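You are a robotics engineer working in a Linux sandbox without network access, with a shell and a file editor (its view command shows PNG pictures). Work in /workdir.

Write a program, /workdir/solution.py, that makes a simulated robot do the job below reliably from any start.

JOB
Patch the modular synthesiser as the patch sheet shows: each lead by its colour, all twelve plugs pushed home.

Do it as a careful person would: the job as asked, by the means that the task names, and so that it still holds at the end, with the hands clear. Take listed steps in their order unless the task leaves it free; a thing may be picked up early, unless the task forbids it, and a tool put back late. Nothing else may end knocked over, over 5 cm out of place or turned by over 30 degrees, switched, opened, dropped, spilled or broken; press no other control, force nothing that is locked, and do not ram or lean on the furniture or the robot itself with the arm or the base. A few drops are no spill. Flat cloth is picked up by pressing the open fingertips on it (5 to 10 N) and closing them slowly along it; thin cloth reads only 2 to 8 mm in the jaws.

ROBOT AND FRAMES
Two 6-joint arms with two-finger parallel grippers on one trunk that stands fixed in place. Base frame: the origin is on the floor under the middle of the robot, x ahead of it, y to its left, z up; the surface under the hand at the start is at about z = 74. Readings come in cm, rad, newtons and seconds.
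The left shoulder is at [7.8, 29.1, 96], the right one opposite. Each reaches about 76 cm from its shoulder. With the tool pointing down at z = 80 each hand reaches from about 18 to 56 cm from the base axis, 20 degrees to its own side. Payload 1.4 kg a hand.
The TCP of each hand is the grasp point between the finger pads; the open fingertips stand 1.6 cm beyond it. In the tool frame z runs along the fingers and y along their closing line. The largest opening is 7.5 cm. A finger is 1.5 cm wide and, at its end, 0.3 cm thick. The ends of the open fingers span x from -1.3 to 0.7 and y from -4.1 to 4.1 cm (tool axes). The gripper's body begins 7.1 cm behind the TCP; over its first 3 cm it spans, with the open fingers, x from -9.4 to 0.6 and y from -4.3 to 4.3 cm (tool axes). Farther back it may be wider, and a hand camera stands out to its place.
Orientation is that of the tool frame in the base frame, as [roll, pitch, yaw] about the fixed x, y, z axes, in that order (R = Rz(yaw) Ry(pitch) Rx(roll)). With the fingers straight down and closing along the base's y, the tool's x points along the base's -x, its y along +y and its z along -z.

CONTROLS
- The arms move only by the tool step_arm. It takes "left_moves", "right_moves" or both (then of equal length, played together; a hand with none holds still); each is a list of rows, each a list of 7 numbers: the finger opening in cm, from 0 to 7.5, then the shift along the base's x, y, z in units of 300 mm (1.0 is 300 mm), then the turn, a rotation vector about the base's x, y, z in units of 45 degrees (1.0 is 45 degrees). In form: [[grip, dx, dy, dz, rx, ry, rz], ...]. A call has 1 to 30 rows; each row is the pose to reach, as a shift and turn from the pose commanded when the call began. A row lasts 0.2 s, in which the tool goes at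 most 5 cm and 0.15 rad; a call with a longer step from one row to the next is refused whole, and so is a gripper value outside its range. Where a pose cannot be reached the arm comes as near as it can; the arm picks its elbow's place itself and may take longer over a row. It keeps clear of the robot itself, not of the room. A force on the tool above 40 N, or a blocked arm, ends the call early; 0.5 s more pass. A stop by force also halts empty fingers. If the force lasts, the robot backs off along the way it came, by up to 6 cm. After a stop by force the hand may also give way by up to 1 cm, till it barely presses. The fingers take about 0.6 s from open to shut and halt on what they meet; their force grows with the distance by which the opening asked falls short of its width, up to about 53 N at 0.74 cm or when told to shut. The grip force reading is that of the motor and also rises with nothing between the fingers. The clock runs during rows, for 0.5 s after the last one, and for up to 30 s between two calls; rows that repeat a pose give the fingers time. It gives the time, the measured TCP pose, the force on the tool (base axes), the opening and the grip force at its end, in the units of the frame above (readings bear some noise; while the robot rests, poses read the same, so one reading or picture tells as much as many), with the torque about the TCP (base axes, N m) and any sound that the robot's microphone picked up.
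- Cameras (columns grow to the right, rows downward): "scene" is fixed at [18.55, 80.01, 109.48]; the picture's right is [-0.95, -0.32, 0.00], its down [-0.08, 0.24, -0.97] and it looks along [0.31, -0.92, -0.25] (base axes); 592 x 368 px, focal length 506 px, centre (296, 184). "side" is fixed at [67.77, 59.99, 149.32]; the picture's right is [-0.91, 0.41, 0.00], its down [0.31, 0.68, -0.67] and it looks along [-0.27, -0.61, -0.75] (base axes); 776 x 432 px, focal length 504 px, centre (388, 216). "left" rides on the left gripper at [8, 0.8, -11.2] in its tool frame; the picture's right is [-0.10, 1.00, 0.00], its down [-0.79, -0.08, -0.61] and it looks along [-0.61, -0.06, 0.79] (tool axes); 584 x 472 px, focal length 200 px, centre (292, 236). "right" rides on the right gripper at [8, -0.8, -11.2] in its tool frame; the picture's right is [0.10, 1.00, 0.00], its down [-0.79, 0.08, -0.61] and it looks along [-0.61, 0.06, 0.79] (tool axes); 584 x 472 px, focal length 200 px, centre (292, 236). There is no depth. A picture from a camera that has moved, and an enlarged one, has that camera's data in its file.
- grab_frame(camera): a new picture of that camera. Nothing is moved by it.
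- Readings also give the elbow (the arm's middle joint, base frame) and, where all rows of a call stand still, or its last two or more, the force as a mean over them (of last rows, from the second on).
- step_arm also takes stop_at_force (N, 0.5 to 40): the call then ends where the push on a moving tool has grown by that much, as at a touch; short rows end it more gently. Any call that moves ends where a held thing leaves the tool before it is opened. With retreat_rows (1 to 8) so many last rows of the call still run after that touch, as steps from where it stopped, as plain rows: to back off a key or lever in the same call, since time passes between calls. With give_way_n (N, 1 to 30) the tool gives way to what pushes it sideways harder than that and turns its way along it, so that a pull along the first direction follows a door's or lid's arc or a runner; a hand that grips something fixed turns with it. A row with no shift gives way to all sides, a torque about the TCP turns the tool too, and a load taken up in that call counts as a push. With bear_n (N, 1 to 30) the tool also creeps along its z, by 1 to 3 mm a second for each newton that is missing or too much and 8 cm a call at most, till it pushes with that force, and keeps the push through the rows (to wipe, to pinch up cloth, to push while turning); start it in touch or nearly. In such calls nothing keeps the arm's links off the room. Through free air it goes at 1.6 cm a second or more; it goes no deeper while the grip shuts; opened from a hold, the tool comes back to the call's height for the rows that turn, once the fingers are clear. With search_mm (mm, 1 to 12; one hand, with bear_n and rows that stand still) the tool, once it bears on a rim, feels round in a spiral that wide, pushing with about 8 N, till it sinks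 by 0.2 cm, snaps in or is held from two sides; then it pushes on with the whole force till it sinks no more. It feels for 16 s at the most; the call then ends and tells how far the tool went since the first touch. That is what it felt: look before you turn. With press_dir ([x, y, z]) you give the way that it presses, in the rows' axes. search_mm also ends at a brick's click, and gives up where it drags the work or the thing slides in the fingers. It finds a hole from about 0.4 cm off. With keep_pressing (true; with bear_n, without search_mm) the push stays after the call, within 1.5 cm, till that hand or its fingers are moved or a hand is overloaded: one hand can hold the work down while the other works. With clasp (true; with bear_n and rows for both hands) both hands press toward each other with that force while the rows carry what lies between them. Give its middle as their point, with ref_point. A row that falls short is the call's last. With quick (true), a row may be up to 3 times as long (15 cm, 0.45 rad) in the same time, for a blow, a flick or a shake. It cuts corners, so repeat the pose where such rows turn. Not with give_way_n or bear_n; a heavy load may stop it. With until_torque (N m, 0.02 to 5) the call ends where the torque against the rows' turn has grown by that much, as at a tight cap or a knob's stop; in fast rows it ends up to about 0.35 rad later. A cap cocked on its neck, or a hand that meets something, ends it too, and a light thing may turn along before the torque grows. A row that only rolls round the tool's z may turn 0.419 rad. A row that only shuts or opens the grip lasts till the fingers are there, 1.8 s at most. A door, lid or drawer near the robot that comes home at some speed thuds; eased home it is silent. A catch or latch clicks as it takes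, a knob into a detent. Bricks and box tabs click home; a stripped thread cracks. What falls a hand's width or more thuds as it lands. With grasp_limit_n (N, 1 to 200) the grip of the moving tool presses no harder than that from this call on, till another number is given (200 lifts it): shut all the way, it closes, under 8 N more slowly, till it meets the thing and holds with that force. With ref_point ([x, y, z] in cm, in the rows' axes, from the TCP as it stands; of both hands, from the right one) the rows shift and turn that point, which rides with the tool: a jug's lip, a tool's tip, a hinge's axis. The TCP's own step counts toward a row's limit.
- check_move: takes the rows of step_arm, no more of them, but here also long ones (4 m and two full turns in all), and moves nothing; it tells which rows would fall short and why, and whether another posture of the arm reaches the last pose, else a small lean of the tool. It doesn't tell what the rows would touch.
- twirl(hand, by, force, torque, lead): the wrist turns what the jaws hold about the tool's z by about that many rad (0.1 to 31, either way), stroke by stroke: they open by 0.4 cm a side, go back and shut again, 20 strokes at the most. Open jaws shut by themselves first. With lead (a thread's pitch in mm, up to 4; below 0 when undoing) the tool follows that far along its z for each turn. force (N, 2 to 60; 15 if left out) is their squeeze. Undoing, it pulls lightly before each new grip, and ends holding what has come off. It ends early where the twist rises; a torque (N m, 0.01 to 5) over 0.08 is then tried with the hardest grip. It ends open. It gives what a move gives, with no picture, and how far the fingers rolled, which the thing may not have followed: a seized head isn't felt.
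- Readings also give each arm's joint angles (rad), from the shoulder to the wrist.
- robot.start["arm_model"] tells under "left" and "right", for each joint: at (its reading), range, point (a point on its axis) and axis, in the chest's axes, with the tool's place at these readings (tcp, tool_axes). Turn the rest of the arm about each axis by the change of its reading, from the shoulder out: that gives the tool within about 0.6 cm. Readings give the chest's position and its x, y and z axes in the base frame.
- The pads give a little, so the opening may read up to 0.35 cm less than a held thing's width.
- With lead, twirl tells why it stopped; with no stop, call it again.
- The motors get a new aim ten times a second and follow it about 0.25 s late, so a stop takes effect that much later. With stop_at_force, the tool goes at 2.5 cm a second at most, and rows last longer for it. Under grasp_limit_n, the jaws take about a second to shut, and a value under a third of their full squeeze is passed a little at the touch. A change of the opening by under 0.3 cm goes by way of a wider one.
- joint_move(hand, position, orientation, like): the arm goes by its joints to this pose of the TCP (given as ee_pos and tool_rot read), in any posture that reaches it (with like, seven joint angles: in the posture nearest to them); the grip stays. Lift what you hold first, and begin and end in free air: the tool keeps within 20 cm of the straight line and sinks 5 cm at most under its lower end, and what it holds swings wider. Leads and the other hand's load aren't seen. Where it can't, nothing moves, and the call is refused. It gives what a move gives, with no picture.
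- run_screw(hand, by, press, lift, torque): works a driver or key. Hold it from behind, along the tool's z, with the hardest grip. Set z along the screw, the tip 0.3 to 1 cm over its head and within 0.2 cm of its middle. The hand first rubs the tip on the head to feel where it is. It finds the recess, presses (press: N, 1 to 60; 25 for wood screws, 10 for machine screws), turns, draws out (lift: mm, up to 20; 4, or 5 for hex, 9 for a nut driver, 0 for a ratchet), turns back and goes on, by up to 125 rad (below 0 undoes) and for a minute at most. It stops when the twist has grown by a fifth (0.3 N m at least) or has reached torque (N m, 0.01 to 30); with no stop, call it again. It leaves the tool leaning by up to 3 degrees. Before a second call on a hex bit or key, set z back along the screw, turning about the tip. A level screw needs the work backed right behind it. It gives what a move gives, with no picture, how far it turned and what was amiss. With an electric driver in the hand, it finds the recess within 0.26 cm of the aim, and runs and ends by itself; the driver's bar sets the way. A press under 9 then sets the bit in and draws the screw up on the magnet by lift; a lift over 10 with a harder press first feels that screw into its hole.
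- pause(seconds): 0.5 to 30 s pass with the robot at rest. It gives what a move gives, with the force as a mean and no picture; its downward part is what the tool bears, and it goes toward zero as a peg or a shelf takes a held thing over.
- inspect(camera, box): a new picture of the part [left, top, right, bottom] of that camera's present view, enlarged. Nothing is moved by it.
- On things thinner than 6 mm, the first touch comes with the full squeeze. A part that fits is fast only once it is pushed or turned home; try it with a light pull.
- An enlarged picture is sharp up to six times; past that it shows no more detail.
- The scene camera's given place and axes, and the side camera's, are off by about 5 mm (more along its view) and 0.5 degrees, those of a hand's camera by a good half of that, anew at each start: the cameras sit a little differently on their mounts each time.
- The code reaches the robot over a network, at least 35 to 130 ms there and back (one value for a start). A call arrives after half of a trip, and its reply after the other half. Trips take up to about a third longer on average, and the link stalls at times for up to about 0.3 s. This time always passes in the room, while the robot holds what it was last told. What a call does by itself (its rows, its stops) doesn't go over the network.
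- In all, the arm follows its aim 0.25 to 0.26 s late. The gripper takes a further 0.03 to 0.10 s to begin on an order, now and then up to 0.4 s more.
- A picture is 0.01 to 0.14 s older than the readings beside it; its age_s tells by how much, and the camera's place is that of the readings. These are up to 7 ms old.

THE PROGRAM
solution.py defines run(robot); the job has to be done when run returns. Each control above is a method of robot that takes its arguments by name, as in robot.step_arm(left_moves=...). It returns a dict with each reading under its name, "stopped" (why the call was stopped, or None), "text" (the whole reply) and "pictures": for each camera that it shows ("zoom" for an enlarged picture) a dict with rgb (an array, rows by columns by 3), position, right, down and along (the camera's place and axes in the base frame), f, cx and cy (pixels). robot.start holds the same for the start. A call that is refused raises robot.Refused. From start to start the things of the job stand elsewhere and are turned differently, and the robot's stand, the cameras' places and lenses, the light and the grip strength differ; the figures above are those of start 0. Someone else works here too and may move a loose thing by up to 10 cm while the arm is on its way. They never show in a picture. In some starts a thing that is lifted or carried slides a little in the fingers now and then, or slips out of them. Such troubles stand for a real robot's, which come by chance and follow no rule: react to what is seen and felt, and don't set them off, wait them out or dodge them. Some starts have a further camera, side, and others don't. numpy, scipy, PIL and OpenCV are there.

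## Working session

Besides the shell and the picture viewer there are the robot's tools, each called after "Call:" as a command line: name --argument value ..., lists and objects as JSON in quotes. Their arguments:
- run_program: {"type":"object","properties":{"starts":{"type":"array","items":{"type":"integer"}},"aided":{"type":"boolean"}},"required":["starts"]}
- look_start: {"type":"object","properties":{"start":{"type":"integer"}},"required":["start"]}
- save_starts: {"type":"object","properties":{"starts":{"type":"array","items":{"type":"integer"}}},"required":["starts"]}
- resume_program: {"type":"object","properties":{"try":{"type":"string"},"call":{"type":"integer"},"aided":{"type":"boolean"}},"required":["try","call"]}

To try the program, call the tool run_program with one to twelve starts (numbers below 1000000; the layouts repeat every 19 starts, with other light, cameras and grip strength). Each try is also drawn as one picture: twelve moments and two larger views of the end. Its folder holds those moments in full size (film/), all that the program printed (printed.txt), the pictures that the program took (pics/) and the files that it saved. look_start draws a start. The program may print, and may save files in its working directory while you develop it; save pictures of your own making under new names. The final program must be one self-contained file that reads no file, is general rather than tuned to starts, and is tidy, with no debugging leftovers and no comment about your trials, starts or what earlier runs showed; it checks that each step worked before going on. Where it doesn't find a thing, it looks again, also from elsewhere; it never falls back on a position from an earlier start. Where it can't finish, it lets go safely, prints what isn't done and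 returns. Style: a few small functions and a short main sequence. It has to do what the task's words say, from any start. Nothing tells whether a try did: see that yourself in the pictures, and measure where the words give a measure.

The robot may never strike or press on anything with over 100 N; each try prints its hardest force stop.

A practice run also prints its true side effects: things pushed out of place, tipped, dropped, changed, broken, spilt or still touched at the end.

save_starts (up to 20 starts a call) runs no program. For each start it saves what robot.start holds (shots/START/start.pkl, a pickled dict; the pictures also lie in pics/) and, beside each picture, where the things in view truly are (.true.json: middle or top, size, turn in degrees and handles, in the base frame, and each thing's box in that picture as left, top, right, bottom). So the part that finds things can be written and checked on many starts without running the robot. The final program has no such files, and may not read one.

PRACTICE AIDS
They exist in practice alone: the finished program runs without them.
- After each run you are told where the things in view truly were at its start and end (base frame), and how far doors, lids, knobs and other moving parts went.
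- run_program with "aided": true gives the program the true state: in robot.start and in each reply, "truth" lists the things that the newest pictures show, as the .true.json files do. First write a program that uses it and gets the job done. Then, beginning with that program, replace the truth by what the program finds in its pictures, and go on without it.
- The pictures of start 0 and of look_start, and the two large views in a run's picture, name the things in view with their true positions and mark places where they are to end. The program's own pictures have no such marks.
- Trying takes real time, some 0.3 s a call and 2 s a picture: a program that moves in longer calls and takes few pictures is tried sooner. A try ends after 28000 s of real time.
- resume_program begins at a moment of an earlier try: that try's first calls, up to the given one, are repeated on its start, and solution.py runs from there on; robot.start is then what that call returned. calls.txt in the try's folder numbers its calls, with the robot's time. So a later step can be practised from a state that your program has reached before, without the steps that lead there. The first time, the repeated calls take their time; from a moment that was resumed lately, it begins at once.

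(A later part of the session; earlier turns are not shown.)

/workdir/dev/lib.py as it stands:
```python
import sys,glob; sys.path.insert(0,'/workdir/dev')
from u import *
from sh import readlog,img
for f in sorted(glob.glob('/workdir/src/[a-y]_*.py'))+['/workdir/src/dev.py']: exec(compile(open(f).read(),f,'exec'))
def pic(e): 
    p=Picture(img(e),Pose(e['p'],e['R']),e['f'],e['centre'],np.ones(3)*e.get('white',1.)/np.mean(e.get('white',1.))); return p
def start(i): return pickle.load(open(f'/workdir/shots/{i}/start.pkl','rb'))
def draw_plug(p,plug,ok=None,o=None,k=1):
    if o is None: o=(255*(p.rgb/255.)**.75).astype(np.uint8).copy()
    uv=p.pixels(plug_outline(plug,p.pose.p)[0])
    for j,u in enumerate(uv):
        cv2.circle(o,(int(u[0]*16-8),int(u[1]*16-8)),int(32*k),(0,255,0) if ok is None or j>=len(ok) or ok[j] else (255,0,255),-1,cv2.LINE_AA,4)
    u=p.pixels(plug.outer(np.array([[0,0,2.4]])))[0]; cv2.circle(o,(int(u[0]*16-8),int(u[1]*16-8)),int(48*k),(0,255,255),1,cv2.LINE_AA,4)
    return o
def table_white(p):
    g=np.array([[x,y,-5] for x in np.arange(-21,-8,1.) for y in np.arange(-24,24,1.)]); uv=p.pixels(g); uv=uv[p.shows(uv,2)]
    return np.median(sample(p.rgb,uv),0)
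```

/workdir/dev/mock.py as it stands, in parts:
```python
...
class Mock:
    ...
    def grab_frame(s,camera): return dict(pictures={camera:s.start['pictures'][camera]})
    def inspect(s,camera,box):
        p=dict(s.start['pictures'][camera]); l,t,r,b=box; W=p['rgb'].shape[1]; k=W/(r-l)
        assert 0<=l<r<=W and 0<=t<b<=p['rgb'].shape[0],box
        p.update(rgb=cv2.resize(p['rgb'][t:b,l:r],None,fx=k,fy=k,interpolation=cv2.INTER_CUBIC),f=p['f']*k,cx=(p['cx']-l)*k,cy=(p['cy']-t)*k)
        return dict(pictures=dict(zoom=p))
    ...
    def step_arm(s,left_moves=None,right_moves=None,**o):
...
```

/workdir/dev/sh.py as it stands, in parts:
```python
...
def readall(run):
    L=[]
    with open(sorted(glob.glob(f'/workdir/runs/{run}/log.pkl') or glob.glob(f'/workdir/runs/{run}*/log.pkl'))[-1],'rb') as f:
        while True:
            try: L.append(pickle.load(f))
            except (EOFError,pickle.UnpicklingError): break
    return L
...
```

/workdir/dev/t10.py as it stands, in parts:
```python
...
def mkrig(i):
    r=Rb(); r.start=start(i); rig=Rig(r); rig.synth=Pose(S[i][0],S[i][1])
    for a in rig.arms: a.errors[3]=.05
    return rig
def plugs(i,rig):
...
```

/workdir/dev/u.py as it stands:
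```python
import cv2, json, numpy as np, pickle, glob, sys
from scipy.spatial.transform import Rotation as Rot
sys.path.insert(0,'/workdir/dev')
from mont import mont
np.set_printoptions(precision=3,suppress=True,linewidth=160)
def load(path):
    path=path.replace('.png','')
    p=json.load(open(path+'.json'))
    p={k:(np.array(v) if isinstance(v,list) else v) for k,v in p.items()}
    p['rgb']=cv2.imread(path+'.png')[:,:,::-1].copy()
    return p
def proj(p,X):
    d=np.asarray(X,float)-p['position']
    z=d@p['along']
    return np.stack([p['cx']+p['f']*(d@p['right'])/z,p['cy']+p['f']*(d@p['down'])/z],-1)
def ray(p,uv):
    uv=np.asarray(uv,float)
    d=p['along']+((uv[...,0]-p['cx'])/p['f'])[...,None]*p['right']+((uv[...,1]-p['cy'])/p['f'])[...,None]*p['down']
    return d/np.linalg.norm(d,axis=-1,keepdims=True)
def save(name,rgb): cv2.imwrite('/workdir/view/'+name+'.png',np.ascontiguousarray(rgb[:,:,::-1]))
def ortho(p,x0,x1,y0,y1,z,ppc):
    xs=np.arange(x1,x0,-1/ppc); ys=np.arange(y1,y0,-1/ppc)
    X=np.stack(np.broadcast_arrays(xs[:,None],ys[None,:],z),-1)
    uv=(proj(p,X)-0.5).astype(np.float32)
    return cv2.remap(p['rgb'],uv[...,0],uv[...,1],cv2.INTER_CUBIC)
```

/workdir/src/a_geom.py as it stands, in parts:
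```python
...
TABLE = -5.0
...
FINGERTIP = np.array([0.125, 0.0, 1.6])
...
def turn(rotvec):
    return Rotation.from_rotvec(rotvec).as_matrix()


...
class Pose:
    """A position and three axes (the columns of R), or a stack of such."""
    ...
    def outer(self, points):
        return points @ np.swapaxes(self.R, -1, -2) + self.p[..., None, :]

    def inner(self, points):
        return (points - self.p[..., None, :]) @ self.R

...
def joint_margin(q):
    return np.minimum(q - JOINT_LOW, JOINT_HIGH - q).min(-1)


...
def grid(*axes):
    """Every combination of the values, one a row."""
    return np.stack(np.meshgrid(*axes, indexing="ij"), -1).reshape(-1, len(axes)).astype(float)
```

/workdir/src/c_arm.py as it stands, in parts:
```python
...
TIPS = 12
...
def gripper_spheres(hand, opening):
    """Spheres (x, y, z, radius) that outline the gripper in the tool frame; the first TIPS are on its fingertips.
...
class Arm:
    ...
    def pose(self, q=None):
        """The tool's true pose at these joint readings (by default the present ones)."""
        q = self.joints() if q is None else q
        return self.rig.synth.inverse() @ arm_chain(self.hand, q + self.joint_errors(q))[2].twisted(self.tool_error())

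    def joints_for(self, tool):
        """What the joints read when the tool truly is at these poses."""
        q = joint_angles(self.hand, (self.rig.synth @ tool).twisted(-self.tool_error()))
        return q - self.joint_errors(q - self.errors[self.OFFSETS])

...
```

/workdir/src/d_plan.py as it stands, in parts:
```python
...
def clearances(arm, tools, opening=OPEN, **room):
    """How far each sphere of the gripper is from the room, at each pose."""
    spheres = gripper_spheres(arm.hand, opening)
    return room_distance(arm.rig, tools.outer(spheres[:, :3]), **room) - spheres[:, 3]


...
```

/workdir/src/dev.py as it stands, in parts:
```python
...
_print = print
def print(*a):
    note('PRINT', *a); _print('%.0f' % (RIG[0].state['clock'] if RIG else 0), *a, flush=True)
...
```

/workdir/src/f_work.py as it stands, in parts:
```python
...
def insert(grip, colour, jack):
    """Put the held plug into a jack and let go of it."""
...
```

View /workdir/view/a.png

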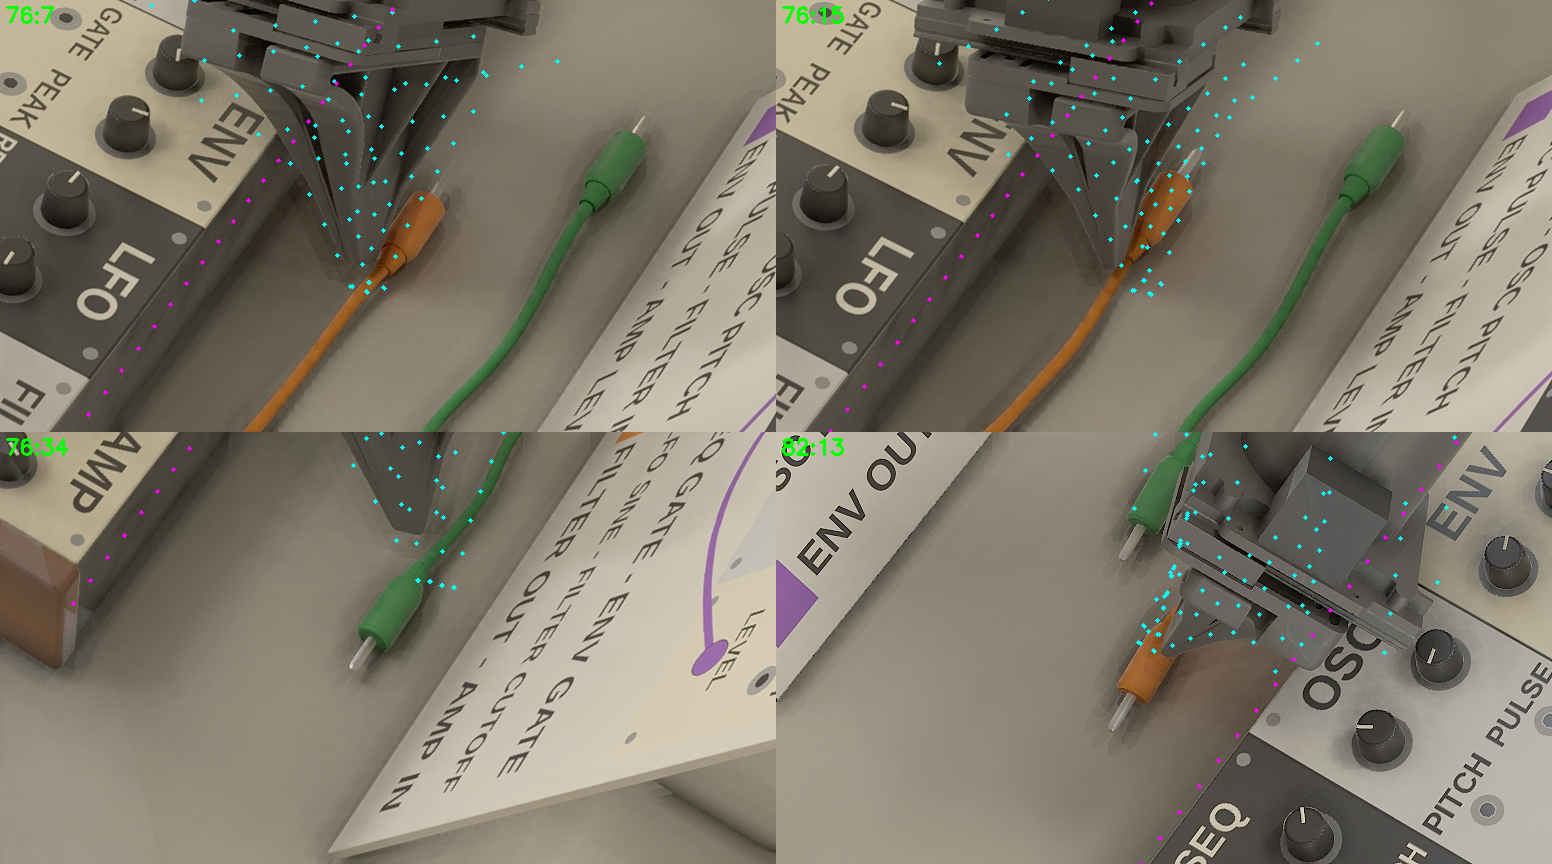

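```bash
cd /workdir && cat > dev/t65.py <<'EOF'
import sys; sys.path.insert(0,'/workdir/dev')
from sh import *
np.set_printoptions(precision=3,suppress=True,linewidth=200)
for a in sys.argv[2:]:
    s,t0,t1=a.split(':')
    for e in readall(f'{sys.argv[1]}_start{s}'):
        if e.get('kind')=='move' and float(t0)<=e['clock']<=float(t1): print(s,'%.1f'%e['clock'],e['n'],'aim',e['aim'][1:5],'q',e['q'][1:5],'F',e['F'],e['width'])
EOF
python3 dev/t65.py 017 76:25:38 76:57:66 76:131:140 82:50:56; grep -n "" runs/017_start76/calls.txt | sed -n 18,32p | cut -c1-150
```

```text
76 27.1 16 aim [ 1.235  0.504  1.038 -0.534] q [ 1.189  0.572  0.99  -0.518] F [-4.4, 0.6, -0.5] 1.69
76 28.1 1 aim [ 1.235  0.504  1.038 -0.534] q [ 1.197  0.547  1.004 -0.519] F [-4.4, 0.9, -0.1] 1.69
76 30.6 6 aim [ 1.388  0.44   0.927 -0.53 ] q [ 1.365  0.417  0.894 -0.52 ] F [-2.6, 0.8, 2.0] 1.67
76 31.3 1 aim [ 1.388  0.44   0.927 -0.53 ] q [ 1.367  0.466  0.896 -0.523] F [-10.1, 2.4, 1.5] 1.67
76 32.4 2 aim [ 1.344  0.499  0.92  -0.53 ] q [ 1.368  0.45   0.921 -0.521] F [-0.4, 0.0, 0.7] 1.67
76 33.2 1 aim [ 1.344  0.499  0.92  -0.53 ] q [ 1.37   0.446  0.924 -0.521] F [-0.2, 0.5, 0.3] 1.67
76 34.2 2 aim [ 1.342  0.502  0.908 -0.53 ] q [ 1.361  0.47   0.91  -0.521] F [5.8, 0.4, 5.1] 1.67
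76 35.0 1 aim [ 1.342  0.502  0.908 -0.53 ] q [ 1.361  0.471  0.907 -0.521] F [4.7, -0.1, 3.3] 1.67
76 36.8 5 aim [ 1.461  0.409  0.955 -0.514] q [ 1.353  0.476  0.848 -0.522] F [-23.0, 5.4, 17.2] 1.56
76 37.6 1 aim [ 1.383  0.521  0.839 -0.535] q [ 1.383  0.521  0.839 -0.535] F [3.4, -0.2, -1.2] 0.0
76 57.5 1 aim [ 1.233  0.585  0.881 -0.396] q [ 1.201  0.624  0.86  -0.388] F [-3.5, 1.1, 0.3] 1.67
76 59.6 4 aim [ 1.332  0.55   0.815 -0.404] q [ 1.311  0.564  0.813 -0.391] F [-3.4, 0.3, 0.6] 1.67
76 60.6 2 aim [ 1.33   0.579  0.819 -0.404] q [ 1.318  0.556  0.817 -0.399] F [0.3, -0.9, 1.2] 1.66
76 61.6 2 aim [ 1.329  0.58   0.812 -0.385] q [ 1.315  0.582  0.778 -0.392] F [-3.0, 0.9, 0.3] 1.66
76 62.5 1 aim [ 1.329  0.58   0.812 -0.385] q [ 1.315  0.582  0.778 -0.392] F [-2.7, 0.7, 0.7] 1.66
76 64.1 5 aim [ 1.408  0.514  0.845 -0.394] q [ 1.372  0.462  0.807 -0.396] F [-2.4, 0.4, 6.8] 1.67
76 65.1 1 aim [ 1.408  0.514  0.845 -0.394] q [ 1.392  0.47   0.82  -0.403] F [3.0, -1.8, 7.3] 0.02
76 131.3 1 aim [ 1.217  0.974  0.067 -0.639] q [ 1.232  0.964  0.062 -0.623] F [5.1, -0.7, -0.2] 1.62
76 133.4 4 aim [ 1.45   0.608  0.172 -0.654] q [ 1.404  0.665  0.146 -0.64 ] F [-4.1, 2.3, 1.2] 1.63
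76 134.2 1 aim [ 1.45   0.608  0.172 -0.654] q [ 1.403  0.66   0.144 -0.638] F [-4.2, 2.3, 0.1] 1.63
76 135.2 2 aim [ 1.451  0.607  0.173 -0.654] q [ 1.412  0.64   0.152 -0.641] F [-4.7, 1.3, 0.7] 1.63
76 136.0 1 aim [ 1.451  0.607  0.173 -0.654] q [ 1.413  0.639  0.152 -0.641] F [-2.9, 2.0, 0.6] 1.63
76 137.0 2 aim [ 1.451  0.607  0.173 -0.655] q [ 1.429  0.614  0.172 -0.644] F [-1.7, 1.2, 0.7] 1.63
76 138.6 5 aim [ 1.666  0.289  0.375 -0.639] q [ 1.595  0.326  0.248 -0.647] F [-1.5, 1.0, 9.2] 1.63
76 139.6 1 aim [ 1.666  0.289  0.375 -0.639] q [ 1.65   0.24   0.303 -0.647] F [2.0, 0.2, 6.9] 0.01
82 51.3 4 aim [1.386 0.628 0.36  0.65 ] q [1.37  0.635 0.35  0.657] F [-4.5, -1.6, 1.1] 2.19
82 52.3 2 aim [1.387 0.646 0.36  0.65 ] q [1.379 0.634 0.356 0.659] F [-1.3, -0.9, 0.0] 2.19
82 54.0 5 aim [1.511 0.491 0.458 0.63 ] q [1.483 0.455 0.378 0.645] F [0.5, 0.3, 4.1] 2.15
82 55.0 1 aim [1.511 0.491 0.458 0.63 ] q [1.487 0.456 0.405 0.638] F [-0.2, -1.0, 3.3] 0.0
18:18 31.3 s step_arm
19:19 32.4 s step_arm
20:20 33.2 s step_arm
21:21 34.2 s step_arm
22:22 35.0 s step_arm
23:23 36.8 s step_arm
24:24 37.6 s step_arm
25:25 37.7 s inspect
26:26 38.8 s step_arm
27:27 40.2 s step_arm
28:28 41.0 s step_arm
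29:29 41.2 s inspect
30:30 46.1 s step_arm
31:31 46.9 s step_arm
32:32 47.0 s grab_frame
```

```bash
cd /workdir && cat > dev/t66.py <<'EOF'
# least x of the shut fingertip behind the case
exec(open('/workdir/dev/t10.py').read().split("if __name__")[0])
def note(*a): pass
def least(arm,y,h,gap):
    rng=np.random.default_rng(0)
    def poses(o):
        R=turn(np.outer(o[:,0],X))@turn(np.outer(o[:,1],Y))@turn(np.outer(o[:,2],Z))@np.diag([-1.,1,-1])
        tip=np.stack([o[:,3],y+0*o[:,3],TABLE+h+0*o[:,3]],1)
        return Pose(tip-R@FINGERTIP,R)
    def m(o):
        T=poses(o); mg=joint_margin(arm.joints_for(T)); g=clearances(arm,T,0.)[:,TIPS:].min(1)
        return -o[:,3]-8*np.maximum(gap-g,0)-30*np.maximum(.03-mg,0)
    lo,hi=np.array([[-1,1],[-.8,.3],[-3.2,3.2],[8.5,15]]).T
    o=rng.uniform(lo,hi,(20000,4)); o=o[joint_margin(arm.joints_for(poses(o)))>0][:1500]
    if not len(o): return 99,None
    for s in(.3,.2,.1,.1,.05,.05,.02,.02):
        b=o[np.argsort(-m(o))[:8]]; o=np.vstack([b,b[rng.integers(8 if len(b)==8 else len(b),size=200)]+s*rng.normal(0,[1,.5,1,3],(200,4))])
    k=np.argmax(m(o)); return -m(o)[k],np.degrees(o[k,:3]).round()
for i in map(int,sys.argv[1:]):
    rig=mkrig(i); P=plugs(i,rig)['orange']
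    _print(i,'synth',rig.synth.p[:2])
    for p in P:
        n=p.p-2.8*p.R[:,2]
        r=[least(a,n[1],.3,.2) for a in rig.arms]; r2=[least(a,p.p[1],.7,.2) for a in rig.arms]
        _print('   plug',p.p[:2],'neck min x %.1f %s | %.1f %s'%(*r[0],*r[1]),'  body %.1f %.1f'%(r2[0][0],r2[1][0]))
EOF
python3 dev/t66.py 0 1 9 10 14 15 18; for s in 76 77 85 86 91 94 82; do grep "found orange" runs/017_start$s/notes.txt | head -2 | cut -c1-80; done
```

```text
0 synth [53.82  7.75]
   plug [11.11  7.91] neck min x 11.0 [-26. -22.  -8.] | 13.9 [28. 17. 87.]   body 10.5 14.6
   plug [ 11.51 -18.49] neck min x 14.0 [-16.  16. -91.] | 11.3 [ 39. -23.  21.]   body 14.1 10.3
1 synth [54.73 -3.9 ]
   plug [14.26  8.16] neck min x 12.7 [-39. -15. -97.] | 13.8 [27. 22. 84.]   body 10.7 13.8
   plug [ 11.99 -18.15] neck min x 15.2 [-25.  -2.   9.] | 12.9 [ 28. -24.  90.]   body 99.0 11.6
9 synth [55.41 -2.98]
   plug [ 11.17 -12.09] neck min x 14.4 [-18.  12. -83.] | 13.0 [ 26. -25.  92.]   body 14.8 11.5
   plug [12.75 14.26] neck min x 12.0 [-37. -17. -94.] | 14.4 [12. 11. 90.]   body 10.8 14.6
10 synth [53.86  4.77]
   plug [ 13.66 -13.21] neck min x 14.7 [11.  5. 29.] | 10.8 [ 38.  -7. 106.]   body 14.9 10.2
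   plug [11.43 13.1 ] neck min x 11.8 [ -25.  -16. -105.] | 14.1 [21. 15. 90.]   body 11.0 14.7
14 synth [53.68 -3.29]
   plug [12.38 -6.48] neck min x 14.4 [-7.  8. 16.] | 11.2 [ 26. -24.   9.]   body 14.3 10.6
   plug [12.31 19.83] neck min x 10.8 [-49. -22.  -2.] | 14.5 [23.  2. -2.]   body 9.8 14.1
15 synth [54.95 -6.83]
   plug [ 11.33 -13.85] neck min x 15.3 [ 5. -9.  2.] | 11.5 [  2. -32.   1.]   body 99.0 11.4
   plug [13.95 12.42] neck min x 12.0 [-38. -16. -95.] | 14.0 [20. 19. 85.]   body 10.8 14.8
18 synth [54.65  4.9 ]
   plug [10.56  5.8 ] neck min x 12.2 [-19. -31.   6.] | 13.5 [19. 30. 86.]   body 11.2 14.1
   plug [ 15.86 -19.97] neck min x 15.0 [ -18.   19. -111.] | 11.2 [ 39. -12. 110.]   body 14.7 10.1
  21.0 found orange [ 11.26 -18.65  -4.24] [ 0.03 -1.   -0.03]
  21.0 found orange [10.83  7.65 -4.36] [-0.02  1.    0.  ]
  18.6 found orange [14.62  7.02 -4.4 ] [ 0.1  1.  -0. ]
  18.6 found orange [ 12.11 -19.22  -4.4 ] [-0.08 -1.   -0.  ]
  20.4 found orange [ 11.88 -12.63  -4.4 ] [-0.07 -1.   -0.  ]
  20.4 found orange [13.67 13.69 -4.4 ] [ 0.07  1.   -0.  ]
  17.3 found orange [11.24 13.21 -4.4 ] [-0.09  1.   -0.  ]
  17.3 found orange [ 13.62 -13.03  -4.39] [ 0.1 -1.  -0. ]
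  20.3 found orange [14.19 13.39 -4.39] [ 0.1   0.99 -0.  ]
  20.3 found orange [ 11.54 -12.85  -4.4 ] [-0.1 -1.  -0. ]
  21.8 found orange [ 15.35 -20.7   -4.4 ] [ 0.06 -1.   -0.  ]
  59.9 found orange [ 16.89 -20.52  -4.4 ] [ 0.21 -0.98 -0.  ]
  14.1 found orange [13.82 12.83 -4.4 ] [-0.06  1.   -0.  ]
  39.2 found orange [13.82 12.83 -4.4 ] [-0.14  0.99 -0.  ]
```

```bash
cd /workdir && cat > dev/t67.py <<'EOF'
# model clearance at logged moves
exec(open('/workdir/dev/t10.py').read().split("if __name__")[0])
from sh import readall
def note(*a): pass
for a in sys.argv[2:]:
    s,t0,t1=a.split(':'); rig=mkrig(int(s)%19); last={}
    for e in readall(f'{sys.argv[1]}_start{s}'):
        if e.get('kind')=='pic' and 'errors' in e: last[e['hand']]=e['errors']; rig.synth=Pose(*e['synth'])
        if e.get('kind')=='move' and float(t0)<=e['clock']<=float(t1):
            arm=rig.arms[e['hand']=='right']; arm.errors=last[e['hand']].copy(); T=arm.pose(e['q']); A=arm.pose(e['aim'])
            S_=gripper_spheres(arm.hand,e['width']); c=clearances(arm,T[None],e['width'],stand=30)[0]; k=TIPS+np.argmin(c[TIPS:])
            _print(s,'%.1f'%e['clock'],'tip',T.outer(FINGERTIP[None])[0],'aim',A.outer(FINGERTIP[None])[0],'gap %.2f'%c[k],S_[k,:3],T.outer(S_[k:k+1,:3])[0],'z',T.R[:,2])
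EOF
python3 dev/t67.py 017 76:28:38 76:57:66 76:133:140 82:50:56
```

```text
76 28.1 tip [10.63  5.99  2.97] aim [10.31  6.16  2.05] gap 4.22 [ 0.7  -1.44 -0.6 ] [8.95 7.74 4.14] z [ 0.18 -0.53 -0.83]
76 30.6 tip [12.75  4.75 -0.89] aim [10.85  4.73 -3.29] gap 2.45 [ 0.7  -2.02 -2.6 ] [9.99 7.65 1.57] z [ 0.23 -0.55 -0.8 ]
76 31.3 tip [11.55  5.02 -2.7 ] aim [10.85  4.73 -3.29] gap 0.72 [ 0.7  -2.36 -3.6 ] [8.41 8.45 0.65] z [ 0.19 -0.54 -0.82]
76 32.4 tip [11.31  5.07 -2.39] aim [10.47  4.79 -2.54] gap 0.66 [ 0.7  -2.02 -2.6 ] [8.7  7.93 0.27] z [ 0.18 -0.54 -0.82]
76 33.2 tip [11.32  5.07 -2.38] aim [10.47  4.79 -2.54] gap 0.67 [ 0.7  -2.02 -2.6 ] [8.71 7.93 0.28] z [ 0.18 -0.54 -0.82]
76 34.2 tip [11.25  5.09 -2.55] aim [10.71  4.74 -2.45] gap 0.56 [ 0.7  -2.02 -2.6 ] [8.64 7.95 0.11] z [ 0.18 -0.54 -0.82]
76 35.0 tip [11.28  5.07 -2.59] aim [10.71  4.74 -2.45] gap 0.58 [ 0.7  -2.02 -2.6 ] [8.68 7.94 0.07] z [ 0.18 -0.54 -0.82]
76 36.8 tip [12.7   4.7  -1.74] aim [ 9.33  5.01 -6.78] gap 1.97 [ 0.7  -2.31 -3.6 ] [9.46 8.18 1.43] z [ 0.23 -0.55 -0.8 ]
76 37.6 tip [11.29  5.03 -4.89] aim [11.29  5.03 -4.89] gap 0.33 [ 0.7  -1.93 -4.8 ] [ 8.43  9.16 -0.44] z [ 0.17 -0.55 -0.82]
76 57.5 tip [10.87  4.53  1.23] aim [10.87  4.68  0.55] gap 2.68 [ 0.7  -1.43 -0.6 ] [8.93 5.83 2.55] z [ 0.25 -0.45 -0.86]
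76 59.6 tip [11.6   5.06 -2.78] aim [11.63  5.35 -3.51] gap 0.49 [ 0.7  -2.02 -2.6 ] [8.57 7.16 0.14] z [ 0.25 -0.44 -0.86]
76 60.6 tip [11.6   5.05 -2.87] aim [10.85  5.56 -4.35] gap 0.50 [ 0.7  -2.02 -2.6 ] [8.6  7.19 0.04] z [ 0.25 -0.45 -0.86]
76 61.6 tip [11.99  5.13 -3.29] aim [11.03  5.87 -4.37] gap 0.42 [ 0.7  -2.36 -3.6 ] [8.33 7.63 0.35] z [ 0.26 -0.45 -0.85]
76 62.5 tip [11.99  5.13 -3.29] aim [11.03  5.87 -4.37] gap 0.42 [ 0.7  -2.36 -3.6 ] [8.33 7.63 0.35] z [ 0.26 -0.45 -0.85]
76 64.1 tip [13.11  4.81 -2.83] aim [10.18  5.68 -7.  ] gap 1.41 [ 0.7  -2.36 -3.6 ] [9.34 7.35 0.67] z [ 0.29 -0.46 -0.84]
76 65.1 tip [12.16  4.84 -4.42] aim [10.18  5.68 -7.  ] gap 0.63 [ 0.6 -4.3 -7.1] [5.78 8.61 1.87] z [ 0.25 -0.46 -0.85]
76 133.4 tip [ 15.24 -11.87  -2.49] aim [ 14.91 -12.23  -3.64] gap 0.43 [-1.9 -4.3 -7.1] [ 7.95 -5.94  0.63] z [ 0.33 -0.78 -0.53]
76 134.2 tip [ 15.42 -11.93  -2.16] aim [ 14.91 -12.23  -3.64] gap 0.69 [-1.9 -4.3 -7.1] [ 8.09 -5.99  0.89] z [ 0.33 -0.78 -0.52]
76 135.2 tip [ 15.51 -12.01  -2.1 ] aim [ 14.91 -12.22  -3.66] gap 0.74 [-1.9 -4.3 -7.1] [ 8.19 -6.05  0.93] z [ 0.33 -0.79 -0.52]
76 136.0 tip [ 15.51 -12.02  -2.1 ] aim [ 14.91 -12.22  -3.66] gap 0.74 [-1.9 -4.3 -7.1] [ 8.19 -6.06  0.93] z [ 0.33 -0.79 -0.52]
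76 137.0 tip [ 15.4  -12.01  -2.5 ] aim [ 14.9  -12.2   -3.69] gap 0.43 [-1.9 -4.3 -7.1] [ 8.13 -6.05  0.63] z [ 0.33 -0.79 -0.53]
76 138.6 tip [ 16.68 -12.57  -2.97] aim [ 13.69 -11.66  -8.5 ] gap 0.99 [-1.9 -4.3 -7.1] [ 9.29 -6.55 -0.26] z [ 0.35 -0.8  -0.5 ]
76 139.6 tip [ 16.29 -12.35  -4.1 ] aim [ 13.69 -11.66  -8.5 ] gap 0.11 [-4.4 -4.3 -7.1] [ 7.61 -7.89  0.31] z [ 0.34 -0.79 -0.51]
82 51.3 tip [13.45 12.25 -2.41] aim [12.99 12.34 -3.39] gap 0.21 [ 0.6  4.3 -7.1] [8.05 4.68 0.41] z [ 0.23  0.76 -0.61]
82 52.3 tip [13.21 12.13 -3.03] aim [12.61 12.14 -4.09] gap -0.32 [ 0.6  4.3 -7.1] [ 7.87  4.55 -0.12] z [ 0.22  0.76 -0.61]
82 54.0 tip [14.69 13.09 -3.18] aim [11.83 11.75 -7.76] gap 0.67 [-1.9  4.3 -7.1] [7.92 7.08 0.87] z [ 0.25  0.77 -0.59]
82 55.0 tip [14.17 12.79 -3.91] aim [11.83 11.75 -7.76] gap 0.23 [-1.9  4.3 -7.1] [7.49 6.89 0.43] z [ 0.24  0.75 -0.61]
```

```bash
cd /workdir && cat src/a_geom.py > solution.py && cat >> solution.py <<'EOF'
np.set_printoptions(precision=3, suppress=True, linewidth=200)
def run(robot):
    def show(tag, s):
        T = Pose(np.array(s['left_ee_pos']), Rotation.from_euler('xyz', s['left_tool_rot']).as_matrix())
        print(tag, '%.1f' % s['clock'], 'tip', T.outer(FINGERTIP[None])[0], np.array(s['left_joint angles'])[[1, 3, 4]], s['left_ft_force'], s['stopped'])
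    show('start', robot.start)
    for k in range(7):
        show('down', robot.step_arm(left_moves=[[1.55, -0.1 / 30, 0, -0.5 / 30, 0, 0, 0]] * 2))
        if k == 3:
            p = robot.inspect(camera='side', box=[230, 220, 350, 330])
    for k in range(2):
        show('hold', robot.step_arm(left_moves=[[1.55, 0, 0, 0, 0, 0, 0]]))
    p = robot.inspect(camera='side', box=[230, 220, 350, 330])
    p = robot.grab_frame(camera='left')
    show('shut', robot.step_arm(left_moves=[[0, 0, 0, 0, 0, 0, 0]]))
EOF
```

```text
(no output)
```

Call:
resume_program --try "017_start76" --call 22

```text
start 76: the program ran to its end; ended at 45 s after 13 calls; force stops 0; side effects: sy orange a is still touched; sy orange lead is still touched; picture: runs/018_start76/film.png
truly, at the start (base frame, cm): red patch lead middle [33.1, 4.4, 74.3]; red plug middle [33.0, 17.6, 74.6], turned 1.0 degrees; red plug middle [33.1, -8.8, 74.6], turned 180.0 degrees; yellow patch lead middle [36.3, -0.7, 74.3]; yellow plug middle [37.4, 15.4, 74.6], turned 176.0 degrees; yellow plug middle [35.4, -16.9, 74.6], turned -3.0 degrees; blue patch lead middle [39.9, 3.8, 74.3]; blue plug middle [39.6, 22.0, 74.6], turned -179.0 degrees; blue plug middle [40.4, -14.4, 74.6], turned 2.0 degrees; green patch lead middle [70.3, 8.0, 74.3]; green plug middle [70.2, 22.2, 74.6], turned 0.0 degrees; green plug middle [70.2, -6.2, 74.6], turned 180.0 degrees; purple patch lead middle [44.5, 6.2, 74.3]; purple plug middle [44.9, 25.4, 74.6], turned 177.0 degrees; purple plug middle [44.1, -13.0, 74.6], turned 0.0 degrees; orange patch lead middle [65.2, 2.6, 74.3]
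truly, at the end (base frame, cm): red patch lead middle [33.1, 4.4, 74.3]; red plug middle [33.0, 17.6, 74.6], turned 1.0 degrees; red plug middle [33.1, -8.8, 74.6], turned 180.0 degrees; yellow patch lead middle [36.3, -0.7, 74.3]; yellow plug middle [37.4, 15.4, 74.6], turned 176.0 degrees; yellow plug middle [35.4, -16.9, 74.6], turned -3.0 degrees; blue patch lead middle [39.9, 3.8, 74.3]; blue plug middle [39.6, 22.0, 74.6], turned -179.0 degrees; blue plug middle [40.4, -14.4, 74.6], turned 2.0 degrees; green patch lead middle [70.3, 8.0, 74.3]; green plug middle [70.2, 22.2, 74.6], turned 0.0 degrees; green plug middle [70.2, -6.2, 74.6], turned 180.0 degrees; purple patch lead middle [44.5, 6.2, 74.3]; purple plug middle [44.9, 25.4, 74.6], turned 177.0 degrees; purple plug middle [44.1, -13.0, 74.6], turned 0.0 degrees; orange patch lead middle [65.8, 2.6, 74.5]
start 35.0 tip [66.143 12.404 77.32 ] [1.365 0.463 0.913] [4.5, -0.3, 2.9] None
down 36.1 tip [66.043 12.433 76.931] [1.339 0.532 0.866] [5.6, -0.9, 1.2] None
down 37.1 tip [66.126 12.391 76.706] [1.333 0.553 0.841] [4.6, -0.7, 2.7] None
down 38.3 tip [66.269 12.339 76.431] [1.33  0.578 0.813] [1.3, 0.8, 3.7] None
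down 39.3 tip [66.425 12.263 76.287] [1.332 0.581 0.799] [5.8, 0.0, 3.0] None
down 40.4 tip [66.38  12.252 76.219] [1.319 0.613 0.778] [3.6, 0.8, 3.5] None
down 41.4 tip [66.508 12.22  76.113] [1.318 0.621 0.763] [4.7, 0.3, 3.5] None
down 42.4 tip [66.656 12.206 75.992] [1.306 0.654 0.73 ] [4.1, 0.6, 5.1] None
hold 43.2 tip [66.646 12.216 75.992] [1.306 0.654 0.73 ] [4.7, 0.4, 4.7] None
hold 44.0 tip [66.646 12.216 75.992] [1.306 0.654 0.73 ] [5.2, -0.1, 5.1] None
shut 45.2 tip [66.373 12.154 75.618] [1.306 0.668 0.724] [2.3, 0.4, 4.3] None
```

```bash
cd /workdir && ls runs/018_start76/pics runs/018_start76/film | head -30; python3 -c "
from PIL import Image; import glob
fs=sorted(glob.glob('runs/018_start76/pics/*.png'))[-3:]; print(fs)
ims=[Image.open(f).convert('RGB') for f in fs]; ims=[i.resize((int(i.width*560/i.height),560)) for i in ims]
W=sum(i.width for i in ims); o=Image.new('RGB',(W,560)); x=0
for i in ims: o.paste(i,(x,0)); x+=i.width
o=o.point(lambda v:int(255*(v/255)**.6)); o.save('view/a.png')"
```

```text
runs/018_start76/film:
00_0s.png
01_7s.png
02_7s.png
03_13s.png
04_21s.png
05_27s.png
06_27s.png
07_32s.png
08_38s.png
09_44s.png
10_44s.png
11_45s.png

runs/018_start76/pics:
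034_zoom.json
034_zoom.png
041_zoom.json
041_zoom.png
042_left.json
042_left.png
['runs/018_start76/pics/034_zoom.png', 'runs/018_start76/pics/041_zoom.png', 'runs/018_start76/pics/042_left.png']
```

View /workdir/view/a.png

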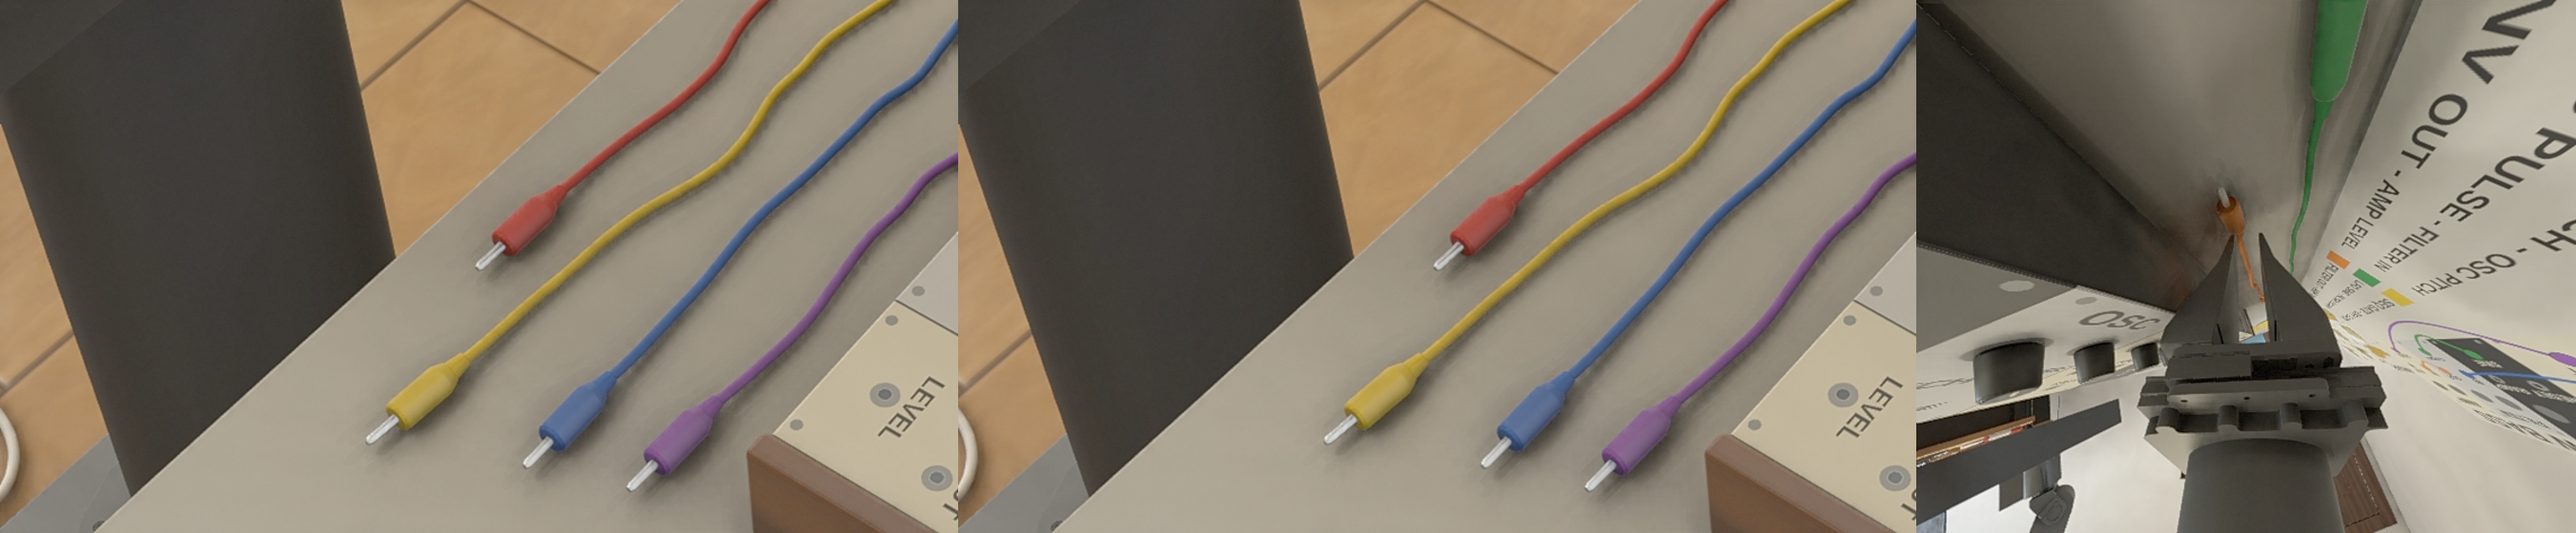

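```bash
cd /workdir && cat > dev/t68.py <<'EOF'
exec(open('/workdir/dev/t10.py').read().split("if __name__")[0])
from sh import readall
def note(*a): pass
def show(arm,q,w,tag):
    T=arm.pose(q); E=T.inner(grid([8.1],np.arange(-22,22,.05),[0])); o=np.argsort(E[:,0])
    _print(tag,'tipz %.2f'%(T.outer(FINGERTIP[None])[0,2]+5),' '.join('x%.1f:(y%.2f z%.1f)'%(x,abs(np.interp(x,E[o,0],E[o,1]))-w/2,np.interp(x,E[o,0],E[o,2])) for x in(.7,-1,-3,-5,-7)))
for a in sys.argv[2:]:
    s,t0,t1=a.split(':'); rig=mkrig(int(s)%19); last={}
    for e in readall(f'{sys.argv[1]}_start{s}'):
        if e.get('kind')=='pic' and 'errors' in e: last[e['hand']]=e['errors']; rig.synth=Pose(*e['synth'])
        if e.get('kind')=='move' and float(t0)<=e['clock']<=float(t1):
            arm=rig.arms[e['hand']=='right']; arm.errors=last[e['hand']].copy(); show(arm,e['q'],e['width'],s+' %.1f'%e['clock'])
            if s=='76' and abs(e['clock']-35)<.2:
                for j in([1.333,.553,.841],[1.332,.581,.799],[1.306,.654,.73]):
                    q=e['q'].copy(); q[1:4]=np.array(j)+e['q'][1:4]-[1.365,.463,.913]; show(arm,q,1.6,'   slow')
EOF
python3 dev/t68.py 017 76:34.5:38 76:60:66 76:136.5:140 82:52:56
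```

```text
76 35.0 tipz 2.41 x0.7:(y1.77 z-2.7) x-1.0:(y1.64 z-1.6) x-3.0:(y1.49 z-0.3) x-5.0:(y1.35 z0.9) x-7.0:(y1.20 z2.2)
   slow tipz 1.89 x0.7:(y1.76 z-3.4) x-1.0:(y1.63 z-2.3) x-3.0:(y1.49 z-1.0) x-5.0:(y1.34 z0.3) x-7.0:(y1.19 z1.6)
   slow tipz 1.36 x0.7:(y1.86 z-4.1) x-1.0:(y1.74 z-3.0) x-3.0:(y1.60 z-1.7) x-5.0:(y1.45 z-0.5) x-7.0:(y1.31 z0.8)
   slow tipz 1.04 x0.7:(y1.91 z-4.7) x-1.0:(y1.78 z-3.6) x-3.0:(y1.64 z-2.3) x-5.0:(y1.50 z-0.9) x-7.0:(y1.36 z0.4)
76 36.8 tipz 3.26 x0.7:(y3.23 z-2.5) x-1.0:(y3.10 z-1.4) x-3.0:(y2.94 z-0.0) x-5.0:(y2.78 z1.3) x-7.0:(y2.63 z2.6)
76 37.6 tipz 0.11 x0.7:(y2.16 z-5.4) x-1.0:(y2.01 z-4.3) x-3.0:(y1.83 z-3.0) x-5.0:(y1.65 z-1.7) x-7.0:(y1.47 z-0.4)
76 60.6 tipz 2.13 x0.7:(y1.68 z-2.7) x-1.0:(y1.93 z-1.8) x-3.0:(y2.23 z-0.8) x-5.0:(y2.52 z0.2) x-7.0:(y2.82 z1.2)
76 61.6 tipz 1.71 x0.7:(y1.86 z-3.3) x-1.0:(y2.12 z-2.4) x-3.0:(y2.43 z-1.4) x-5.0:(y2.75 z-0.4) x-7.0:(y3.06 z0.6)
76 62.5 tipz 1.71 x0.7:(y1.86 z-3.3) x-1.0:(y2.12 z-2.4) x-3.0:(y2.43 z-1.4) x-5.0:(y2.75 z-0.4) x-7.0:(y3.06 z0.6)
76 64.1 tipz 2.17 x0.7:(y2.93 z-3.2) x-1.0:(y3.21 z-2.3) x-3.0:(y3.54 z-1.3) x-5.0:(y3.86 z-0.3) x-7.0:(y4.19 z0.8)
76 65.1 tipz 0.58 x0.7:(y2.56 z-4.5) x-1.0:(y2.84 z-3.7) x-3.0:(y3.16 z-2.6) x-5.0:(y3.49 z-1.6) x-7.0:(y3.81 z-0.5)
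76 137.0 tipz 2.50 x0.7:(y4.21 z-9.7) x-1.0:(y3.97 z-7.5) x-3.0:(y3.69 z-4.9) x-5.0:(y3.41 z-2.4) x-7.0:(y3.13 z0.2)
76 138.6 tipz 2.03 x0.7:(y4.63 z-12.1) x-1.0:(y4.43 z-9.9) x-3.0:(y4.19 z-7.2) x-5.0:(y3.94 z-4.6) x-7.0:(y3.70 z-1.9)
76 139.6 tipz 0.90 x0.7:(y4.70 z-12.8) x-1.0:(y4.49 z-10.6) x-3.0:(y4.23 z-8.0) x-5.0:(y3.98 z-5.4) x-7.0:(y3.73 z-2.8)
82 52.3 tipz 1.97 x0.7:(y2.97 z-7.2) x-1.0:(y2.54 z-5.2) x-3.0:(y2.05 z-2.8) x-5.0:(y1.55 z-0.4) x-7.0:(y1.05 z2.0)
82 54.0 tipz 1.82 x0.7:(y3.99 z-9.0) x-1.0:(y3.61 z-6.9) x-3.0:(y3.15 z-4.5) x-5.0:(y2.70 z-2.0) x-7.0:(y2.25 z0.4)
82 55.0 tipz 1.09 x0.7:(y4.48 z-9.1) x-1.0:(y4.09 z-7.1) x-3.0:(y3.63 z-4.8) x-5.0:(y3.16 z-2.4) x-7.0:(y2.70 z-0.0)
```

```bash
cd /workdir && cat > dev/t69.py <<'EOF'
import sys; sys.path.insert(0,'/workdir/dev')
from sh import *
np.set_printoptions(precision=3,suppress=True,linewidth=200)
R=[]
for d in sorted(glob.glob(f'/workdir/runs/{sys.argv[1]}*')):
    M=[e for e in readall(d.split('/')[-1]) if e.get('kind')=='move']
    N=[l for l in open(d+'/notes.txt') if 'settle P' in l]
    for l in N:
        k=np.argmin([abs(e['clock']-float(l[:7])) for e in M]); a,e,b=M[k-1],M[k],M[k+1]
        R.append((e['aim'][2],d[-2:],'%.0f'%e['clock'],'before',a['q'][1:4],'aim',e['aim'][1:4],'lag',(e['aim']-e['q'])[1:4],'then',(b['q']-e['q'])[1:4],l[16:].split(']')[0]+']',e['F']))
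for r in sorted(R,key=lambda r:r[0]): print(*r[1:])
EOF
python3 dev/t69.py 017 | sed -e 's/  */ /g' -e 's/\[ /[/g' -e 's/0\.\([0-9]\)/.\1/g'
```

```text
76 139 before [1.429 .614 .172] aim [1.666 .289 .375] lag [.07 -.037 .127] then [.055 -.086 .055] [-.73 .1 -1.21] [-1.5, 1.0, 9.2]
76 37 before [1.361 .471 .907] aim [1.461 .409 .955] lag [.108 -.067 .107] then [.03 .045 -.009] [-1.7 .16 -2.64] [-23.0, 5.4, 17.2]
94 47 before [1.423 .533 .626] aim [1.548 .417 .693] lag [.057 -.025 .042] then [.013 -.006 .002] [.31 .22 .01] [.5, -2.9, 6.4]
86 76 before [1.42 .667 .084] aim [1.596 .447 .236] lag [.053 -.01 .069] then [.008 -.01 .005] [.09 .04 -.18] [-5.7, -3.4, 6.8]
77 95 before [1.368 .633 .567] aim [1.51 .465 .686] lag [.032 .012 .027] then [-.015 .023 -.04 ] [.38 .25 .33] [-4.4, -1.5, 3.7]
76 209 before [1.408 .664 .144] aim [1.57 .474 .273] lag [.068 -.024 .082] then [.016 -.004 .016] [-.29 -.15 -.8 ] [-4.2, 2.1, 3.9]
82 54 before [1.379 .634 .356] aim [1.511 .491 .458] lag [.028 .036 .08 ] then [.003 .001 .027] [-.99 -.33 -1. ] [.5, .3, 4.1]
76 64 before [1.315 .582 .778] aim [1.408 .514 .845] lag [.036 .053 .037] then [.02 .008 .013] [-1.45 .15 -1.79] [-2.4, .4, 6.8]
94 122 before [1.327 .667 .523] aim [1.469 .539 .619] lag [.044 .003 .042] then [.015 -.013 .026] [.32 .08 .12] [.8, .4, 7.0]
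82 165 before [1.391 .689 .265] aim [1.52 .558 .36 ] lag [.031 .024 .043] then [.017 -.028 .03 ] [.04 -.02 -.06] [-4.6, -2.5, 5.1]
85 91 before [1.331 .616 .662] aim [1.419 .562 .698] lag [.013 .056 -.01 ] then [-0. -0. .004] [.27 .03 -.04] [-4.1, .3, 3.9]
86 30 before [1.307 .651 .69 ] aim [1.41 .576 .743] lag [.021 .048 -.007] then [.008 -.01 .009] [.24 .16 -.08] [-.2, -.3, 6.0]
91 169 before [1.308 .658 .659] aim [1.416 .587 .709] lag [.022 .037 .018] then [-.008 .022 -.006] [.14 .14 .09] [1.5, .2, 4.6]
77 133 before [1.346 .681 .373] aim [1.447 .608 .436] lag [.026 .04 .009] then [.002 -0. -.01 ] [.02 -.22 -.11] [-3.6, 2.1, 4.5]
85 32 before [1.289 .671 .7 ] aim [1.379 .613 .743] lag [.041 .001 .016] then [.005 -.009 .006] [.38 -.53 .07] [-3.7, .6, 4.2]
94 94 before [1.336 .726 .436] aim [1.456 .615 .518] lag [.032 .018 .025] then [.01 -.007 .012] [.22 .28 .2 ] [-2.8, -.6, 4.1]
82 199 before [1.329 .687 .406] aim [1.427 .615 .471] lag [.045 -.004 .04 ] then [-.003 .004 -.003] [.33 .09 .02] [2.5, .7, 5.1]
82 30 before [1.303 .763 .34 ] aim [1.425 .639 .439] lag [.043 .003 .036] then [.005 -.004 .006] [.25 .37 .1 ] [1.2, -.1, 5.4]
81 106 before [1.307 .683 .585] aim [1.388 .655 .596] lag [.04 -.003 .013] then [-.001 .005 -.008] [.37 .26 .05] [-5.8, -1.4, 5.4]
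82 113 before [1.238 .738 .796] aim [1.325 .697 .807] lag [.035 0. .015] then [-0. .001 .001] [.24 .34 .22] [.6, 1.0, 4.0]
76 92 before [1.226 .782 .645] aim [1.33 .71 .696] lag [.043 -.001 .032] then [.006 -.013 .014] [.18 .08 -.13] [-3.6, 2.2, 4.2]
91 136 before [1.293 .824 .148] aim [1.41 .718 .235] lag [.044 -.011 .058] then [-0. .001 -0. ] [.32 -.33 .57] [-4.4, .5, 3.3]
81 32 before [1.216 .775 .689] aim [1.31 .731 .727] lag [.036 .015 .012] then [.001 .004 -.001] [.38 -.05 -.04] [.8, .3, 6.1]
91 95 before [1.28 .839 .181] aim [1.382 .769 .249] lag [.032 .007 .033] then [.004 0. .011] [.32 -.46 .8 ] [-4.8, 1.2, 4.2]
91 34 before [1.239 .817 .336] aim [1.327 .802 .345] lag [.028 .015 .02 ] then [.002 .004 -.01 ] [.04 -.3 .43] [.6, .6, 5.0]
77 40 before [1.252 .868 .311] aim [1.353 .807 .358] lag [.034 .029 .007] then [.002 .001 -.002] [.29 -.16 -.11] [-2.2, 1.6, 5.3]
89 65 before [1.185 .775 1.249] aim [1.222 .84 1.184] lag [.032 .001 .005] then [.003 -.007 .003] [.04 -.04 .23] [1.8, -.9, 5.0]
91 61 before [1.252 .931 .002] aim [1.365 .851 .078] lag [.043 -.015 .056] then [.001 0. -.001] [.61 -.24 .91] [-1.7, .4, 1.9]
92 95 before [1.154 .904 1.103] aim [1.208 .931 1.061] lag [.029 .018 -.01 ] then [0. -.001 .001] [.14 .05 .09] [-1.3, -.4, 4.8]
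83 65 before [1.144 .902 .982] aim [1.191 .948 .93 ] lag [.023 .024 -.015] then [-.005 .009 -.023] [.29 -.06 .16] [-1.6, -1.7, 4.5]
78 29 before [1.148 .971 .615] aim [1.219 .968 .588] lag [.024 .019 -.008] then [.001 -.001 -.003] [.12 -.15 .14] [-2.8, .4, 4.7]
78 72 before [1.101 .953 1.101] aim [1.164 .97 1.069] lag [.032 .013 -.015] then [-.003 .005 -.016] [.26 -.08 .14] [1.0, .9, 6.0]
92 50 before [1.017 1.15 .848] aim [1.075 1.175 .81 ] lag [.035 .009 -0. ] then [.002 -.004 -.001] [.16 -.08 .01] [-3.5, -.4, 3.8]
89 26 before [.999 1.167 .949] aim [1.063 1.192 .909] lag [.026 .013 -.005] then [-.001 .002 -.003] [.28 -.14 .29] [-1.9, -1.0, 4.0]
83 23 before [.975 1.203 .927] aim [1.026 1.241 .871] lag [.032 .012 .001] then [.002 -.004 .018] [.04 -.09 .02] [.9, 1.6, 4.8]
```

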